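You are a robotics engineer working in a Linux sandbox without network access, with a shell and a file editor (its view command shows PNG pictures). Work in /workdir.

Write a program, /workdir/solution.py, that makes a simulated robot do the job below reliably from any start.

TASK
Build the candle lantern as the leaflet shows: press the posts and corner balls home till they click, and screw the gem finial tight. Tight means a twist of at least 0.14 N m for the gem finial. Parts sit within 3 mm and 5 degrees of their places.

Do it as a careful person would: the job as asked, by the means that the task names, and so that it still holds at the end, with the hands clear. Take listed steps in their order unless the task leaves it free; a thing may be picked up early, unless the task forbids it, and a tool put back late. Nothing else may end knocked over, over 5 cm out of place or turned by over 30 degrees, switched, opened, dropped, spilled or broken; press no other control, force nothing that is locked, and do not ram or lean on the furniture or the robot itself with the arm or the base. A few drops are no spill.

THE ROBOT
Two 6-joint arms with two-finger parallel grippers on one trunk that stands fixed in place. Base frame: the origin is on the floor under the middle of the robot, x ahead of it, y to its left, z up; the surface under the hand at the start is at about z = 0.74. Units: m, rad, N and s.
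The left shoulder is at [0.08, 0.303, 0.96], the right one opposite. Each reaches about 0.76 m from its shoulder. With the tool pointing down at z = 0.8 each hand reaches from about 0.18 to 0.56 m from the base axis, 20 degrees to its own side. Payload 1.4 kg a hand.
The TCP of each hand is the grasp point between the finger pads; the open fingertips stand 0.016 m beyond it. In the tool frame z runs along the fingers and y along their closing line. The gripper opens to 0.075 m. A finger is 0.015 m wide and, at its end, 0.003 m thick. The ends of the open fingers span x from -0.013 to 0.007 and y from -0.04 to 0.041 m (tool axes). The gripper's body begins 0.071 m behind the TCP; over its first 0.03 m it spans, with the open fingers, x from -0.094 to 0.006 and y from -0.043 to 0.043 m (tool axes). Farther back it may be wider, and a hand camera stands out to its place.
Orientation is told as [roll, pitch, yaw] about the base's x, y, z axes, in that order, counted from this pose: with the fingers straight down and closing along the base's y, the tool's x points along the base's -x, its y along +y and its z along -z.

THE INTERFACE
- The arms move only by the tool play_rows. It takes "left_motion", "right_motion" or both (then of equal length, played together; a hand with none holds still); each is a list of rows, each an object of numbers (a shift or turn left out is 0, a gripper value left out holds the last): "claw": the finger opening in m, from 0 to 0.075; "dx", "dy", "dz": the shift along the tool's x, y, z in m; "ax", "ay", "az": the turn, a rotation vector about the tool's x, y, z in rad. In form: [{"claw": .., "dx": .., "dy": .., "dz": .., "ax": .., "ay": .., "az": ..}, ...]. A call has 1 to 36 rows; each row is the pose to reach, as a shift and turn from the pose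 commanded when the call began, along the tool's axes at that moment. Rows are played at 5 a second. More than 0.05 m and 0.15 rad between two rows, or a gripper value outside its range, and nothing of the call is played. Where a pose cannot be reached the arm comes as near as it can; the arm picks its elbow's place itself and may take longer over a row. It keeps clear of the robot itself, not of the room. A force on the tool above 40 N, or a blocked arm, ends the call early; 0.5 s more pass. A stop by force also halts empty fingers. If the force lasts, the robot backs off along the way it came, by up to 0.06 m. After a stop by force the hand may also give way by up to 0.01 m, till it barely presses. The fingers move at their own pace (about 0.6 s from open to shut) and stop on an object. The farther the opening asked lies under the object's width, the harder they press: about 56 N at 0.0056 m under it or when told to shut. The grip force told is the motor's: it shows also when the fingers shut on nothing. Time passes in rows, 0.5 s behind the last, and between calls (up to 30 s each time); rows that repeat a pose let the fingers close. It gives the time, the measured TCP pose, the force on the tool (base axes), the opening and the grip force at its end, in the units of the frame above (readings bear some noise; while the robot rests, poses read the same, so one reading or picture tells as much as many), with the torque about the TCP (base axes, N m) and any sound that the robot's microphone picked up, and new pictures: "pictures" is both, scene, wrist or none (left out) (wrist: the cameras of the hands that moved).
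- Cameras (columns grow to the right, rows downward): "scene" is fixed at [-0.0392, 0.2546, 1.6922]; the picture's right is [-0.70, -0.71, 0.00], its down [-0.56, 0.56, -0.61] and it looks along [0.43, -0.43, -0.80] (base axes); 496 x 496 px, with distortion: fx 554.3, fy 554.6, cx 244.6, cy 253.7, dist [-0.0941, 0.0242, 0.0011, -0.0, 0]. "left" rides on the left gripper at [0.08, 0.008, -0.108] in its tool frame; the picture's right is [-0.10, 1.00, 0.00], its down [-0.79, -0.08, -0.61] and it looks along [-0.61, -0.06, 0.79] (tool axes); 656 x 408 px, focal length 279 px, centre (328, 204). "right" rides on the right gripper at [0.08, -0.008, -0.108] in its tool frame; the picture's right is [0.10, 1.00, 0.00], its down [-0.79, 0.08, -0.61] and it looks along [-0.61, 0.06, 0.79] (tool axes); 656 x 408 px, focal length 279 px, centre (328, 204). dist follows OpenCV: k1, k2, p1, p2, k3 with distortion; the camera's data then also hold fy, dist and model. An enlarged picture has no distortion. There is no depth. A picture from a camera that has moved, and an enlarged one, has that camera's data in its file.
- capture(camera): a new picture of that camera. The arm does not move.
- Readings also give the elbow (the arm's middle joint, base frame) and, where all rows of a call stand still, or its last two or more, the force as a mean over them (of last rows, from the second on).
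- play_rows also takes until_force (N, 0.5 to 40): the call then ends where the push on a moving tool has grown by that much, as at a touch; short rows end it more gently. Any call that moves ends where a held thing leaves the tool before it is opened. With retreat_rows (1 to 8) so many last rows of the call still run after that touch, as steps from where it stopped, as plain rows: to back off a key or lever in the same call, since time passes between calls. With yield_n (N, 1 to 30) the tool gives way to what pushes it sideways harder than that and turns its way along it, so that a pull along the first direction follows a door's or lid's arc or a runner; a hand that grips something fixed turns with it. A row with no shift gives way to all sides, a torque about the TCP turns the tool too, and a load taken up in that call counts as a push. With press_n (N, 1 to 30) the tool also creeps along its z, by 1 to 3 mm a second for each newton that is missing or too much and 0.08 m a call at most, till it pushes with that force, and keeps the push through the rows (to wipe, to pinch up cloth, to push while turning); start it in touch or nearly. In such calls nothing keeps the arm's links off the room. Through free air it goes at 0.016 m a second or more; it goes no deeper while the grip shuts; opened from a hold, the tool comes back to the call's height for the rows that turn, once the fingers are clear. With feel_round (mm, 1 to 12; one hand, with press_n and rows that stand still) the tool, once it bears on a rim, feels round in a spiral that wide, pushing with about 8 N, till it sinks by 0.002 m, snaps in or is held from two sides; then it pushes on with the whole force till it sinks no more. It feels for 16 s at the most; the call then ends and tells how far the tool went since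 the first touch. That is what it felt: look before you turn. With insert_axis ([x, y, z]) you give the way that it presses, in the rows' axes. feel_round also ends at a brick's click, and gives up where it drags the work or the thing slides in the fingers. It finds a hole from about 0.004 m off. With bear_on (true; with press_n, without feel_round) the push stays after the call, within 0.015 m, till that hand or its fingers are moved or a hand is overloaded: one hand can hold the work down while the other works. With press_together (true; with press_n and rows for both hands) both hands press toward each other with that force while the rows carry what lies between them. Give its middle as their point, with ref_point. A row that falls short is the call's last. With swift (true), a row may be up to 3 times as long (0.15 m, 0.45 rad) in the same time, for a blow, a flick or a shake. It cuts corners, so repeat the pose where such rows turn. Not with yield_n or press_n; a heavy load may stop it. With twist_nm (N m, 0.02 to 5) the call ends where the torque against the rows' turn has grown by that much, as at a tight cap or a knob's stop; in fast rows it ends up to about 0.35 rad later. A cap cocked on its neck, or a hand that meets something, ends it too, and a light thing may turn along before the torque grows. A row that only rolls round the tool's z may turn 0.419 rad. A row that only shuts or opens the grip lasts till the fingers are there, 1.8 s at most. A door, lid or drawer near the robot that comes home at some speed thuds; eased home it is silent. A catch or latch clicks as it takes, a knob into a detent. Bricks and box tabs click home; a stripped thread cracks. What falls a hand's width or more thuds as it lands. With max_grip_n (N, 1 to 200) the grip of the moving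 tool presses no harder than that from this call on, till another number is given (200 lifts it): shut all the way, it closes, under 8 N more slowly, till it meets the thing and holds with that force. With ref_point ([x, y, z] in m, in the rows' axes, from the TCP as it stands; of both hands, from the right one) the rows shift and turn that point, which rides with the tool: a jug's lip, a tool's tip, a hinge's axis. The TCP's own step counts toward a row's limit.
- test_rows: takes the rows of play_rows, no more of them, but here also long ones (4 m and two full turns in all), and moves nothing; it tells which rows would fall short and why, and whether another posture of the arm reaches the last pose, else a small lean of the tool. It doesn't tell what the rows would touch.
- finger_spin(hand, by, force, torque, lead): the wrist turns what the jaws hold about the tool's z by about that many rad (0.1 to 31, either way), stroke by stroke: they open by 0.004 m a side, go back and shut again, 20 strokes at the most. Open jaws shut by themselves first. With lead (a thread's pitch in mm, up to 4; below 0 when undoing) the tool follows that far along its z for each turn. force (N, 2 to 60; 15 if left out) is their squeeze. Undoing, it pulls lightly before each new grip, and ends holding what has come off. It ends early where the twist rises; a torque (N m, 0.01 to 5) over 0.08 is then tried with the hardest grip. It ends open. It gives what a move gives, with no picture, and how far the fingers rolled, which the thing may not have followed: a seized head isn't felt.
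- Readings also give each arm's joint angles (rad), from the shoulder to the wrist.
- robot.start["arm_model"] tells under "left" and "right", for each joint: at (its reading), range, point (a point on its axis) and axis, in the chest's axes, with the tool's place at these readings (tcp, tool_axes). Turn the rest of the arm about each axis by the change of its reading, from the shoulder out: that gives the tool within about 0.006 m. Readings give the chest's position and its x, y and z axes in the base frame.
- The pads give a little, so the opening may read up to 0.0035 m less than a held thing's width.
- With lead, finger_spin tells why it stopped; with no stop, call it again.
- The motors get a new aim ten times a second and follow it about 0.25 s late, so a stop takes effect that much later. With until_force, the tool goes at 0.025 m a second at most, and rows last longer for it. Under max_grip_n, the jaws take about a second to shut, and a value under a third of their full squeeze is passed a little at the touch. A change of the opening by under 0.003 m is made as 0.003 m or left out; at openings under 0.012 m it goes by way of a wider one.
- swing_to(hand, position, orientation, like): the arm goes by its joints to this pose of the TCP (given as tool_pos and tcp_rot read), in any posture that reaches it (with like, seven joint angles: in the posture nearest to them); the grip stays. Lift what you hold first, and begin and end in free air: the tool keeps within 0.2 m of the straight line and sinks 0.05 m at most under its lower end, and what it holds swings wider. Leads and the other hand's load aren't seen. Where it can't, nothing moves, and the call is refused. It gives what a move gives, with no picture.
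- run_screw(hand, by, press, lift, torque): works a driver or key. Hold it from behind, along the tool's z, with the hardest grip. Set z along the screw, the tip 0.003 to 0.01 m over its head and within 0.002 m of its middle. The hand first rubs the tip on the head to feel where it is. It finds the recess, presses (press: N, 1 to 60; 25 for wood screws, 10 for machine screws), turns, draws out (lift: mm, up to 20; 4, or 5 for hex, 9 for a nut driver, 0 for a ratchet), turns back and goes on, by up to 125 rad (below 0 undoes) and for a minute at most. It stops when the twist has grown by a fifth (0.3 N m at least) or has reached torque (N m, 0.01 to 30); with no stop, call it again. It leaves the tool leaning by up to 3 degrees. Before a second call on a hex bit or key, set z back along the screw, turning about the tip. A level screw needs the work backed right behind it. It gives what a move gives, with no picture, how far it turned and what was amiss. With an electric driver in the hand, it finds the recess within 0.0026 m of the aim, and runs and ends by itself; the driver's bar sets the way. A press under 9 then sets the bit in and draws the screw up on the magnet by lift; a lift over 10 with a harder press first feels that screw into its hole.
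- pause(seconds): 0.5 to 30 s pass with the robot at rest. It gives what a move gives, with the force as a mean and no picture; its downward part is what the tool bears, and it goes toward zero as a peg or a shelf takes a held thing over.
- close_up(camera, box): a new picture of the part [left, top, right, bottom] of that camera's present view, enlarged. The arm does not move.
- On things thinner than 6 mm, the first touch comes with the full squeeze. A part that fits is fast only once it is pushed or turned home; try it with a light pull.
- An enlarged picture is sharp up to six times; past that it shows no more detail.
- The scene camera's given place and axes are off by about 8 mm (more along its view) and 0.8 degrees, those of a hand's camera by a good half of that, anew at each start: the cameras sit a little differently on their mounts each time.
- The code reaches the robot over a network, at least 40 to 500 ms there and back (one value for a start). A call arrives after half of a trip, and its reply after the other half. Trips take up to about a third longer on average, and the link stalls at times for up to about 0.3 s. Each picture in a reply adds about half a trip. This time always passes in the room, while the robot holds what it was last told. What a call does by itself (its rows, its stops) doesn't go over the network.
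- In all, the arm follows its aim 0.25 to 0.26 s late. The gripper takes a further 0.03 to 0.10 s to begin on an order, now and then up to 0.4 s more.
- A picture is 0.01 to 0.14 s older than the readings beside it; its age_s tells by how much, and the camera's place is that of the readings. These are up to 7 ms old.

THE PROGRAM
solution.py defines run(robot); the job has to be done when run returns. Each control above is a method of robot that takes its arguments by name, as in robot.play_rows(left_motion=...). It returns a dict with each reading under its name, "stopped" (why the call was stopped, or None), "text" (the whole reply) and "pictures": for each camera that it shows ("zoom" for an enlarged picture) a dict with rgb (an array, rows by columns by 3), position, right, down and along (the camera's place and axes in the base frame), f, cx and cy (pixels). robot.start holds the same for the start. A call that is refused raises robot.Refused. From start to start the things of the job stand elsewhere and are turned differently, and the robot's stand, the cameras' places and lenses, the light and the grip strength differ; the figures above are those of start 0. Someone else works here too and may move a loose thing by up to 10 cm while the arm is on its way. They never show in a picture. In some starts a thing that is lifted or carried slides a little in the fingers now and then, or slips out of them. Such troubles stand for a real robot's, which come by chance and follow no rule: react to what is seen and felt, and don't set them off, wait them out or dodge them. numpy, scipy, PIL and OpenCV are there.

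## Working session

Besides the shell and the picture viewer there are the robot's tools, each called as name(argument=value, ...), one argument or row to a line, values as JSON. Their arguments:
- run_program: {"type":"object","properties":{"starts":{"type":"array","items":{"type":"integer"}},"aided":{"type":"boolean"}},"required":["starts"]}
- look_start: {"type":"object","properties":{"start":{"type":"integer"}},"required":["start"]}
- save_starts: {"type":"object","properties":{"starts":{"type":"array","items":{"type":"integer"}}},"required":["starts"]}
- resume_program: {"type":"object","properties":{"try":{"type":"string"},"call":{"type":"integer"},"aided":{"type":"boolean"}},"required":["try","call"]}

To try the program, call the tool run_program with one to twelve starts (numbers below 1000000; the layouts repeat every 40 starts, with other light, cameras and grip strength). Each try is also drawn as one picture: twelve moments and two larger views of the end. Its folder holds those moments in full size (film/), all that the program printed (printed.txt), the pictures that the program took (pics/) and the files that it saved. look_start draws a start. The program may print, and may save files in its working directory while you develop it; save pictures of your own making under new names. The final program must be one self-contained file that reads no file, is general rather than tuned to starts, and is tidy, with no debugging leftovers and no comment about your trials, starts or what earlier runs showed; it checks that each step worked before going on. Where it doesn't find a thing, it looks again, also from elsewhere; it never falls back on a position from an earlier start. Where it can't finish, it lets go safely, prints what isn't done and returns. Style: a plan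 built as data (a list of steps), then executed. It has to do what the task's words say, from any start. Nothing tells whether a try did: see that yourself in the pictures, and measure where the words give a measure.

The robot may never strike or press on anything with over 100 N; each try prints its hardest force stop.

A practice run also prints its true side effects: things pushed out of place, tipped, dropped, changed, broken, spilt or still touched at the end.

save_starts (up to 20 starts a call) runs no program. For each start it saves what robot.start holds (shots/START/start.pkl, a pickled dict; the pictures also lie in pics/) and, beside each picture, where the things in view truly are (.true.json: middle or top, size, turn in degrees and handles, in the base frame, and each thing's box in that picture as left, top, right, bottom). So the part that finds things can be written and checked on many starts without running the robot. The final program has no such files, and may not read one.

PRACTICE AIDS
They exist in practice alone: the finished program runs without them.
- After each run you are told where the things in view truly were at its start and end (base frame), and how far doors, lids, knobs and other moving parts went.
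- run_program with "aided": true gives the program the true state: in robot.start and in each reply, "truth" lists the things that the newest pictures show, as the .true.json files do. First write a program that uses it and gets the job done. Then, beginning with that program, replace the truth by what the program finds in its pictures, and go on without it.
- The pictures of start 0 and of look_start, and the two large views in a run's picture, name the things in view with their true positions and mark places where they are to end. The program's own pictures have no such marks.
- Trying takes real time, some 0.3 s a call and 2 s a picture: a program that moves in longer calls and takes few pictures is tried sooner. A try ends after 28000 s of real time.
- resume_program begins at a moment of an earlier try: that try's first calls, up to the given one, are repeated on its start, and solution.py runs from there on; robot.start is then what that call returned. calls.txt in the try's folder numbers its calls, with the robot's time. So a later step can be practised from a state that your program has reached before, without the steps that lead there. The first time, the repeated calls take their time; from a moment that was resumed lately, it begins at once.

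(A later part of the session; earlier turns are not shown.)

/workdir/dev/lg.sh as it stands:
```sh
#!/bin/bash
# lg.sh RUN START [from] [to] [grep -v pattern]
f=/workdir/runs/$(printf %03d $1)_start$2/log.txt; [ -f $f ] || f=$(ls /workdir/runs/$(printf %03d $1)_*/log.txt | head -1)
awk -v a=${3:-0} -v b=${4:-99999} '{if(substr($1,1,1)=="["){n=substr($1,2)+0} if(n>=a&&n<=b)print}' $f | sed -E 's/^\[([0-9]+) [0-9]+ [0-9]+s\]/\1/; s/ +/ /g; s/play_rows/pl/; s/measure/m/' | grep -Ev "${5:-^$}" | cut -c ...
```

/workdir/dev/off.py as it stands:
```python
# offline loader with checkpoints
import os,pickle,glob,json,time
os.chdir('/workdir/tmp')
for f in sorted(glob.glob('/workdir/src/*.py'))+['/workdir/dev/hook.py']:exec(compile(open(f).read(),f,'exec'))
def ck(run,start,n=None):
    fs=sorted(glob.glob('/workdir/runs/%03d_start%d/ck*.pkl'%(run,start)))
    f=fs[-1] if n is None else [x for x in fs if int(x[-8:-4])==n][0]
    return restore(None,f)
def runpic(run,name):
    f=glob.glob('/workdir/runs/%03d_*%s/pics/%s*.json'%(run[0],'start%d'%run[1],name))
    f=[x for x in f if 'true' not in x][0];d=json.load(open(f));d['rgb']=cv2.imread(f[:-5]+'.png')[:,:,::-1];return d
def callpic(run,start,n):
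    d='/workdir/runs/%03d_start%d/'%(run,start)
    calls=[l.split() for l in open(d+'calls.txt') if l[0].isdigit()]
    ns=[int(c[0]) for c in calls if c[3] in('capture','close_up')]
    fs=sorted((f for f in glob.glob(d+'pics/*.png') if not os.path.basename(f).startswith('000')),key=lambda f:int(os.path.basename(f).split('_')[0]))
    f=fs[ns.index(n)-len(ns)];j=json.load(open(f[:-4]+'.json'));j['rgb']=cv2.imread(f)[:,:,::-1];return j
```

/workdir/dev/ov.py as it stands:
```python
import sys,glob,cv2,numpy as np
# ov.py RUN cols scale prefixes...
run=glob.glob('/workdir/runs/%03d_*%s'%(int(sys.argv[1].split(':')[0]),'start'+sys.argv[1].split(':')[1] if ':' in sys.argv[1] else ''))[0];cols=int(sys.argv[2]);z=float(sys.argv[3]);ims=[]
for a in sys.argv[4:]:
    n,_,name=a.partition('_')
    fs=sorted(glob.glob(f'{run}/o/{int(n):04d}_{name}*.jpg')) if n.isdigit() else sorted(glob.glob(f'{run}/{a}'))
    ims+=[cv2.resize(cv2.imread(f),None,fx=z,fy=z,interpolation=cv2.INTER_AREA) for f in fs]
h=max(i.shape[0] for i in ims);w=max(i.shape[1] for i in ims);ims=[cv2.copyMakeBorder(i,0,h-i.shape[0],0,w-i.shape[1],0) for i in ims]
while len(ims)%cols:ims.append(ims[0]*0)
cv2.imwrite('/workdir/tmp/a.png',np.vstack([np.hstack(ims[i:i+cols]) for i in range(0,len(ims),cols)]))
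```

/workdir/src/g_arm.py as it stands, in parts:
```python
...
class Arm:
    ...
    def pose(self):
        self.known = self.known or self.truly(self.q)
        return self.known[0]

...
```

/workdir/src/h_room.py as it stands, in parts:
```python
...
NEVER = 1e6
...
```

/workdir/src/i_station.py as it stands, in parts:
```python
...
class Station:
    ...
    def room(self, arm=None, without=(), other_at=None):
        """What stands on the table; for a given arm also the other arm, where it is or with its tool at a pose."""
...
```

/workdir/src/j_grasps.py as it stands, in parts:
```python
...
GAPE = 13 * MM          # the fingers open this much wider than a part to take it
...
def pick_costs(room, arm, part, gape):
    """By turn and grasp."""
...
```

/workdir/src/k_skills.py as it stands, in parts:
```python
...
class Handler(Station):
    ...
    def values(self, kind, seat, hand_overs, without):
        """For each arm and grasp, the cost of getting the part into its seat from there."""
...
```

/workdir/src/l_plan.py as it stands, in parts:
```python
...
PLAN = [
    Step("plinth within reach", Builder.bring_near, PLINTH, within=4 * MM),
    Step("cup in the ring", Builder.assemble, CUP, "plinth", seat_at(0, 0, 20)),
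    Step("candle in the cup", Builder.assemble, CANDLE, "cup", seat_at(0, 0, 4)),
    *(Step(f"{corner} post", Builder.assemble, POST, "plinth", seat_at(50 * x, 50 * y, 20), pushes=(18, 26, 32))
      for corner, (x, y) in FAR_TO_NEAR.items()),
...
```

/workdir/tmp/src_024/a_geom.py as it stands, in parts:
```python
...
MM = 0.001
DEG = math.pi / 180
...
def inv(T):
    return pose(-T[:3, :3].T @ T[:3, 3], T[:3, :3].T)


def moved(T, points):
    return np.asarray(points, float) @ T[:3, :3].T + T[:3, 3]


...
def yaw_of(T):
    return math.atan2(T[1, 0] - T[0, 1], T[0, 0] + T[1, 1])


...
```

View /workdir/tmp/a.png

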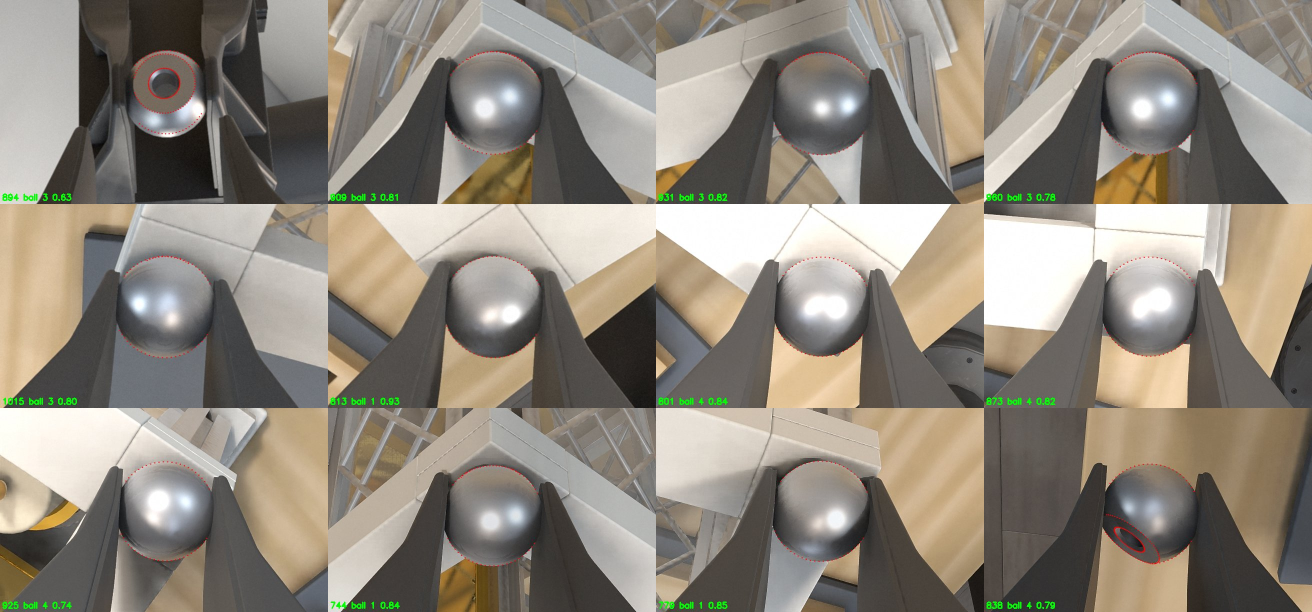

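```bash
cd /workdir; W=260 dev/lg.sh 25 14 178 184 'm [lr] '; cat > tmp/n1.py <<'E'
exec(open('/workdir/dev/off.py').read())
for s,name,stepn in((4,'ball 4',15),(14,'candle',2)):
    S=ck(25,s);part=S.bodies[name];k=part.kind;step=PLAN[stepn];T=part.pose();seat=S.bodies[step.mate].pose()@step.seat
    print(s,name,T[:3,3]/MM,'axis',T[:3,2],'tray',S.bodies['tray'].pose()[:3,3]/MM,yaw_of(S.bodies['tray'].pose())/DEG,'in tray',moved(inv(S.bodies['tray'].pose()),T[:3,3])/MM)
    for arm in S.arms:
        for wo in((),[part]):
            c=pick_costs(S.room(without=wo),arm,part,GAPE);v=S.values(k,seat,2,[part])[arm];v0=S.values(k,seat,0,[part])[arm]
            print('  ',arm.name,len(wo),'picks',(c<NEVER).sum(),np.sort(c,axis=None)[:3],'values',(v<NEVER).sum(),(v0<NEVER).sum(),'both',np.sort(c+v,axis=None)[:3])
E
python tmp/n1.py; python dev/ov.py 25:14 2 0.9 film/*12* film/*0* 2>/dev/null; ls runs/025_start14/film runs/025_start9/film
```

```text
178 pl l 2 [0. 0. 0. 0. 0. 0.] F[-0. 0. 2.] T[0.01 0.02 0. ] w58.9 
179 pl l 5 [ -0.31 2.18 -38.55 0.1 0.03 -0.16] F[-0. -0. -2.] T[ 0. -0.05 -0.01] w58.9 
181 SEATED [np.True_] [-0.89 0.36 0.24 0.13 0.04 -0. ]
181 CHECKPOINT candle in the cup
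182 test_rows left hand would fall short: row 4, 5 (row 4: the arm would meet the robot's body; short by 0.006 m and 0.035 rad; another posture of the arm reaches the last pose)
183 test_rows left hand would fall short: row 4, 5 (row 4: the arm would meet the robot's body; short by 0.011 m and 0.052 rad; another posture of the arm reaches the last pose)
183 TROUBLE candle in the cup : no hand can take the candle
184 test_rows left hand would fall short: row 4, 5 (row 4: the arm would meet the robot's body; short by 0.006 m and 0.035 rad; another posture of the arm reaches the last pose)
4 ball 4 [ 259.57 -561.75  750.56] axis [ 0.46  0.38 -0.8 ] tray [ 477.99 -467.88  740.35] 2.2929745258301866 in tray [-221.99  -85.11   10.08]
   right 0 picks 83 [1.03 1.06 1.31] values 30 13 both [1000010.96 1000010.97 1000011.19]
   right 1 picks 83 [1.03 1.06 1.31] values 30 13 both [1000010.96 1000010.97 1000011.19]
   left 0 picks 0 [1000000.   1000000.   1000000.05] values 23 0 both [1000011.29 1000011.33 1000011.34]
   left 1 picks 0 [1000000.   1000000.   1000000.05] values 23 0 both [1000011.29 1000011.33 1000011.34]
14 candle [334.02 -70.84 757.32] axis [-0.99 -0.09  0.08] tray [ 492.37 -125.42  739.99] 0.8041758353880136 in tray [-157.57   56.79   17.36]
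   right 0 picks 23 [0.7  0.91 1.03] values 60 5 both [ 9.28  9.76 10.18]
   right 1 picks 23 [0.36 0.48 0.64] values 60 5 both [9.12 9.26 9.73]
   left 0 picks 31 [0.98 0.99 1.07] values 60 9 both [ 6.57 11.92 12.02]
   left 1 picks 31 [0.43 0.68 0.77] values 60 9 both [ 6.57 11.43 11.91]
runs/025_start14/film:
00_0s.png
01_23s.png
02_41s.png
03_54s.png
04_71s.png
05_95s.png
06_117s.png
07_142s.png
08_167s.png
09_188s.png
10_221s.png
11_249s.png

runs/025_start9/film:
00_0s.png
01_23s.png
02_40s.png
03_68s.png
04_91s.png
05_120s.png
06_146s.png
07_192s.png
08_242s.png
09_305s.png
10_360s.png
11_446s.png
```

```bash
cd /workdir; wc -l src/*.py; cat src/a_geom.py src/c_parts.py
```

```text
   104 src/a_geom.py
   138 src/b_shape.py
   186 src/c_parts.py
   313 src/d_vision.py
    79 src/e_kin.py
   106 src/f_belief.py
   224 src/g_arm.py
   148 src/h_room.py
   278 src/i_station.py
   132 src/j_grasps.py
   427 src/k_skills.py
    75 src/l_plan.py
  2210 total
import collections
import functools
import itertools
import math
import re

import cv2
import numpy as np
from scipy.linalg import block_diag
from scipy.sparse.csgraph import dijkstra
from scipy.spatial import ConvexHull
from scipy.spatial.transform import Rotation

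# ---------------------------------------------------------------------------
# Poses
# ---------------------------------------------------------------------------

MM = 0.001
DEG = math.pi / 180
UP = np.array([0.0, 0.0, 1.0])
FINGERS_DOWN = np.diag([-1.0, 1.0, -1.0])


def unit(v):
    v = np.asarray(v, float)
    return v / np.maximum(np.linalg.norm(v, axis=-1, keepdims=True), 1e-12)


def turn(vector):
    return cv2.Rodrigues(np.asarray(vector, float))[0]


def turn_of(R):
    return Rotation.from_matrix(R).as_rotvec()


def pose(p=(0, 0, 0), R=None):
    T = np.eye(4)
    T[:3, 3] = p
    if R is not None:
        T[:3, :3] = R
    return T


def yawed(angle):
    return pose(R=turn(UP * angle))


def inv(T):
    return pose(-T[:3, :3].T @ T[:3, 3], T[:3, :3].T)


def moved(T, points):
    return np.asarray(points, float) @ T[:3, :3].T + T[:3, 3]


def raised(T, height):
    return pose(UP * height) @ T


def lifted(height):
    return lambda T: raised(T, height)


def backed(distance):
    """Takes tool poses back along their own z."""
    return lambda T: T @ pose((0, 0, -distance))


def swivelled(angle, point):
    """A turn of the room about the vertical through a point."""
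    return pose(point) @ yawed(angle) @ pose(-np.asarray(point))


def nudged(T, step):
    """T shifted by step[:3] and turned by step[3:] about its own origin, in the outer axes."""
    return pose(T[:3, 3] + step[:3], turn(step[3:]) @ T[:3, :3])


def gap(A, B):
    """The step that nudges B onto A."""
    return np.r_[A[:3, 3] - B[:3, 3], turn_of(A[:3, :3] @ B[:3, :3].T)]


def cross_matrix(v):
    return np.array([[0, -v[2], v[1]], [v[2], 0, -v[0]], [-v[1], v[0], 0]])


def yaw_of(T):
    return math.atan2(T[1, 0] - T[0, 1], T[0, 0] + T[1, 1])


def tilt_of(T):
    return math.acos(np.clip(T[2, 2], -1, 1))


def tool_pose(p, yaw=0.0, tilt=0.0, lean=0.0):
    """Fingers down, then leant about the finger width, tilted away from the camera, and yawed."""
    return pose(p, turn([0, 0, yaw]) @ turn([0, -tilt, 0]) @ turn([lean, 0, 0]) @ FINGERS_DOWN)


def spread(shift, angle):
    """A pose covariance from standard deviations."""
    return np.diag(np.r_[np.broadcast_to(shift, 3), np.broadcast_to(angle, 3)] ** 2)


# ---------------------------------------------------------------------------
# The kit (mm; each part's z is up as it sits in the lantern)
# ---------------------------------------------------------------------------

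TABLE = 0.74
MAT = 8 * MM
CORNERS = np.array([(1, 1), (-1, 1), (-1, -1), (1, -1)])
QUARTERS = [turn(UP * k * math.pi / 2) for k in range(4)]
RACK_PLACES = (-102, -34, 34, 102)
X, Y, Z = np.eye(3)


def plinth_shape():
    s = Shape().lathe([(66, 2, 0), (70, 7, 0.5), (66, 11, 0), (66, 20, 1), (0, 20, 0)], 4, ribs=0)
    s.lathe([(66, 20, 0), (31.9, 20, 0.2), (31.9, 25.5, 0.6), (27.1, 25.5, 0.6), (27.1, 20, 0)], ribs=0)
    for corner in CORNERS:
        s.lathe([(9, 20, 0), (5.3, 20, 2), (5.3, 10, 0)], 4, 50 * corner, ribs=0, dark=1)
    return s.block([(66, 0), (66, 20)], 4).block([(70, 0), (70, 9)], 4).block([(31.9, 20), (31.9, 25.5)])


def cup_shape():
    s = Shape().lathe([(24.5, 0, 0), (26, 1.5, 0.7), (26, 24, 1), (21.1, 24, 1), (19.7, 22, 0.4), (19.7, 4, 0)])
    return s.block([(26, 0), (26, 24)])


def candle_shape():
    s = Shape().lathe([(17.3, 0, 0), (19, 1.7, 1), (19, 46.5, 1), (0, 46.5, 0)])
    s.lathe([(2, 48, 0), (4.3, 53.5, 0), (0.7, 67, 0)])
    return s.block([(19, 0), (19, 46)]).block([(3.5, 46), (0.5, 67)], 4)


def post_shape():
    s = Shape()
    for R in QUARTERS:
        s.line(R @ (9, 9, 0), R @ (9, 9, 100), R @ X, R @ Y)
        for out, side in (R.T[:2], R.T[1::-1]):
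            foot, flare, mouth = 9 * out + 2 * side, 9 * out + 2 * side + 96 * Z, 9 * out + 3.5 * side + 100 * Z
            s.line(foot, flare, out, -side, 0.7).line(flare, mouth, out, Z / 2 - side)
            s.line(mouth, 9 * (out + side) + 100 * Z, out, Z, 2).line(mouth, 3.5 * (out + side) + 100 * Z, Z, Z / 2 - side, 2)
            s.line(foot, 9 * (out + side), out, -Z, 2)
        s.solid(np.vstack([box_corners((2, 9), (2, 9), (0, 96)), box_corners((3.5, 9), (3.5, 9), (100,))]) @ R.T)
    s.lathe([(9, 100, 0), (3.9, 100, 1), (3.9, 105, 0), (2.2, 106.7, 1), (0, 106.7, 0)]).block([(3.9, 100), (3.9, 105), (2.2, 107)])
    s.lathe([(0, -10, 0), (3.5, -10, 1), (5, -8.5, 1), (5, 0, 0)], 4)
    return s.block([(3.5, -10), (5, -8.5), (5, 0)], 4).block([(4, 0), (4, 100)], 4)


def pane_shape():
    s = Shape(3).box((-44, 44), (-1.5, 1.5), (0, 98), 1, 1, 1)
    window = np.array([(-36, 0, 8), (36, 0, 8), (36, 0, 90), (-36, 0, 90)])
    for face, (a, b) in itertools.product((Y, -Y), zip(window, np.roll(window, -1, 0))):
        s.line(a + 1.5 * face, b + 1.5 * face, face, face + 0.01 * (49 * Z - (a + b) / 2), 0.5)
    return s


def frame_shape():
    s = Shape().lathe([(37, 14.3, 0), (37, 0, 0.3), (64, 0, 0.5), (64, 14.3, 1), (37, 14.3, 1), (37, 0, 0)], 4, ribs=0.5)
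    for corner, R in zip(CORNERS, QUARTERS):
        s.lathe([(9, 14.3, 0), (2.9, 14.3, 1), (2.9, 20.3, 0), (2, 21.5, 1), (0, 21.5, 0)], 0, 53 * corner)
        s.solid(box_corners((37, 64), (-64, 64), (0, 14)) @ R.T).block([(2.9, 14), (2.9, 21.7)], 4, 53 * corner)
    return s


def ball_shape():
    s = Shape(1).lathe([(3.2, 0, 0), (3.2, -7, 0.5), (4.2, -8, 1), (8.26, -8, 1), (11.5, -2, 0)], ribs=0)
    s.spheres.append((11.5 * MM, -8 * MM))
    return s.block([(8.26, -8), (11, -3), (11, 3), (8, 8), (3, 11)])


def roof_shape():
    s = Shape().lathe([(0, 0, 0), (40, 0, 0.5), (40, 4, 1), (15, 22, 0.7), (15, 38, 1), (0, 38, 0)], 4)
    s.lathe([(9, 38, 0), (2.4, 38, 1), (2.4, 46, 0), (1.8, 47, 0.5), (0, 47, 0)]).block([(2.2, 38), (2.2, 47)], 4)
    return s.block([(40, 0), (40, 4), (15, 22)], 4).block([(15, 22), (15, 38)], 4).block([(36, -6), (36, 0)], 4)


def finial_shape():
    profile = [(7.8, 0), (13, 5), (13, 16), (7.5, 24)]
    s = Shape(1.5).lathe([(0, 0, 0)] + [(*p, 1) for p in profile] + [(0, 24, 0)], 8)
    return s.lathe([(2.6, 3, 0), (2.6, 0, 2), (7, 0, 0)], ribs=0, dark=-1).block(profile, 8)


def rack_shape():
    """The tray of the walls; its origin is on the table, in the middle of the row of posts."""
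    s = Shape(6).box((-142, 149), (-29, 188), (0, 8), ribs=0).box((149, 155), (-29, 187), (0, 35), 0.3, 0, 0.3)
    s.box((-123.5, 123.5), (-15, 15), (8, 20), 0.7)
    for x, side in itertools.product(RACK_PLACES, (1, -1)):
        s.box((x + 2.2 * side, x + 10 * side)[::side], (75, 164), (8, 24.5), 0.5, 0.1)
    return s


def tray_shape():
    return Shape(6).box((-145, 145), (-128.5, 128.5), (0, 8), ribs=0).box((145, 151), (-128.5, 128.5), (0, 32), 0.3, 0, 0.3)


# A finger's sections: z, the x of its back edge, and the y of its inner and outer face.
FINGER = np.array([(16, -6.5, 0, 2.8), (-11, -30, 0.8, 7.6), (-25, -53, 1.7, 13.5), (-35, -95, 2.4, 17.6),
                   (-50, -95, 3, 24)])
FINGER_FRONT = 5.6


@functools.lru_cache(maxsize=None)
def hand_shape(opening):
    """The gripper at an opening in whole tenths of a mm; its edges are those that its own camera sees."""
    s = Shape()
    for side in (1, -1):
        def at(x, y, z):
            return x, side * (y + opening / 20), z
        for a, b, other, weight in (((0, 16), (2.8, 16), Z, 3), ((2.8, 16), (7.6, -11), side * Y, 1),
                                    ((7.6, -11), (19.7, -40), side * Y, 1), ((0, 16), (0.8, -11), -side * Y, 0.3),
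                                    ((0.8, -11), (2.7, -40), -side * Y, 0.3)):
            s.line(at(FINGER_FRONT, *a), at(FINGER_FRONT, *b), X, other, weight)
        s.line(at(-6.5, 0, 16), at(-30.3, 0.7, -12), -side * Y, Z - X).line(at(-6.5, 0, 16), at(FINGER_FRONT, 0, 16), -side * Y, Z)
        for pair in zip(FINGER, FINGER[1:]):
            s.solid([at(x, y, z) for z, back, *faces in pair for x in (back, FINGER_FRONT) for y in faces])
    half = max(46, opening / 20 + 24)
    s.solid(box_corners((-97, 8), (-half, half), (-85, -50))).solid(box_corners((-97, -10), (-33, 33), (-200, -85)))
    return s


@functools.lru_cache(maxsize=None)
def hand_hull(opening):
    """The gripper with its camera, at an opening in whole mm."""
    s = Shape().add(hand_shape(10 * opening), np.eye(4))
    return s.solid(box_corners((64, 104), (-22, 22), (-134, -92))).solid(box_corners((-10, 70), (-10, 10), (-140, -110)))


# Colours as ranges of warmth, (red - blue) / (red + blue), and of brightness relative to the table.
TEAL, GOLD, SLATE = (-1, -0.25, 0.15, 9), (0.36, 1, 0.2, 9), (-0.3, 0.04, 0.2, 0.95)
PALE, GREY = (-0.12, 0.16, 0.66, 9), (-0.15, 0.15, 0.3, 9)


class Kind:
    """spins: how many turns about z look the same (0: round). rests: the tilt, height and roll of each way that it
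    can lie. It is gripped along its y, where it is width thick, at one of the pinches (x, y, z, cost), with the
    fingertips reaching depth beyond. entry: how far above its seat it comes clear."""

    def __init__(self, shape, spins, tint, rests=((0, 0),), width=0, pinches=(), depth=0, entry=0, leans=(0,),
                 twists=(0,), core=None):
        self.shape, self.spins, self.tint, self.width, self.entry = shape, spins, tint, width * MM, entry * MM
        self.deep = entry > 50                              # it slides a long way down between guides
        self.narrowest = max(self.width - 3.5 * MM, MM)     # the least that the soft pads read when they hold it
        self.rests = [pose(UP * height * MM, turn(Y * tilt * DEG) @ turn(UP * sum(roll) * DEG))
                      for tilt, height, *roll in rests]
        self.corners = np.vstack(shape.corners)
        self.middle = (self.corners.min(0) + self.corners.max(0)) / 2
        self.radius = np.linalg.norm(self.corners - self.middle, axis=1).max()
        inside = np.random.default_rng(0).uniform(self.corners.min(0), self.corners.max(0), (2000, 3))
        self.core = inside[shape.distance(inside) < -MM][:30] if core is None else np.array(core) * MM
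        self.turns = np.array([yawed(a) for a in np.linspace(0, 2 * math.pi, spins or 24, endpoint=False)])
        self.pad = np.array([-2, 0, FINGER[0, 0] - depth]) * MM
        self.top = max((pinch[2] * MM for pinch in pinches), default=0) + self.pad[2]
        ways = list(itertools.product(pinches, twists, np.arange(-180, 180, 12), leans))
        self.grasps = np.array([tool_pose(np.array(pinch[:3]) * MM, *np.radians(angles)) @ pose(-self.pad)
                                for pinch, *angles in ways])
        self.awkward = np.array([pinch[3] + (lean / 20) ** 2 for pinch, _, _, lean in ways])

    def yaws(self, rest, step):
        """The turns about the vertical that are worth telling apart when it lies in this way."""
        upright = abs(rest[2, 2]) > 0.99
        span = {0: 0, 1: 40 * DEG}.get(self.spins, 2 * math.pi / max(self.spins, 1)) if upright else 2 * math.pi
        count = max(1, math.ceil(span / step))
        return (np.arange(count) - count // 2) * span / count


PANE_BORDER = [(x, 0, z) for x in range(-40, 41, 10) for z in (54, 74, 94) if abs(x) == 40 or z == 94]
PANE_PINCHES = [(0, 0, 86, 1), (-14, 0, 76, 0), (14, 0, 76, 0), (-26, 0, 86, 2), (26, 0, 86, 2)]
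PLINTH = Kind(plinth_shape(), 4, PALE, ((0, 0),), 63.8, [(0, 0, 23, 0)], 2, 8, twists=range(0, 360, 15))
PLINTH.turns = PLINTH.turns[:1]     # it keeps its heading when it is moved
CUP = Kind(cup_shape(), 0, GOLD, ((0, 0), (180, 24), (90, 26)), 52, [(0, 0, 16, 0)], 9, 5)
CANDLE = Kind(candle_shape(), 0, PALE, ((0, 0), (90, 19)), 38, [(0, 0, 33, 0), (0, 0, 14, 0.5)], 9, 21)
POST = Kind(post_shape(), 4, GREY, ((90, 9),), 18, [(0, 0, 78, 0), (0, 0, 89, 1), (0, 0, 45, 3)], 8, 10)
MIRROR, PANE = (Kind(pane_shape(), 2, tint, ((90, 1.5, 90),), 3, PANE_PINCHES, 10, 98, core=PANE_BORDER)
                for tint in (GOLD, GREY))
FRAME = Kind(frame_shape(), 4, PALE, ((0, 0),), 27, [(0, y, z, z / 2 - 4) for y in (50.5, -50.5) for z in (8, 10)], 5, 7)
BALL = Kind(ball_shape(), 0, GREY, ((0, 9),), 23, [(0, 0, 0, 0)], 4.5, 8, (0, -20, 20))
ROOF = Kind(roof_shape(), 4, (-0.12, 0.16, 0.45, 9), ((0, 6),), 30, [(0, 0, 31, 0)], 6, 7)
FINIAL = Kind(finial_shape(), 8, TEAL, ((0, 0), (180, 24), (90, 13), (124.5, 19.8), (46, 5.6)), 27.5, [(0, 0, 11, 0)], 6, 3)

POST_HOLES = [pose((x * MM, 0, 20 * MM)) for x in RACK_PLACES]
PANE_SLOTS = [pose((x * MM, 120 * MM, MAT), QUARTERS[1]) for x in RACK_PLACES]
TRAY = Kind(tray_shape(), 1, SLATE)
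RACK = Kind(rack_shape(), 1, SLATE, core=list(itertools.product(range(-130, 131, 30), (-24, 30, 55, 178), (8,))))
FULL_RACK = Kind(functools.reduce(lambda shape, hole: shape.add(POST.shape, hole), POST_HOLES, rack_shape()), 1, SLATE,
                 core=RACK.core / MM)
FLAT = (PLINTH, TRAY, RACK, FULL_RACK)
```

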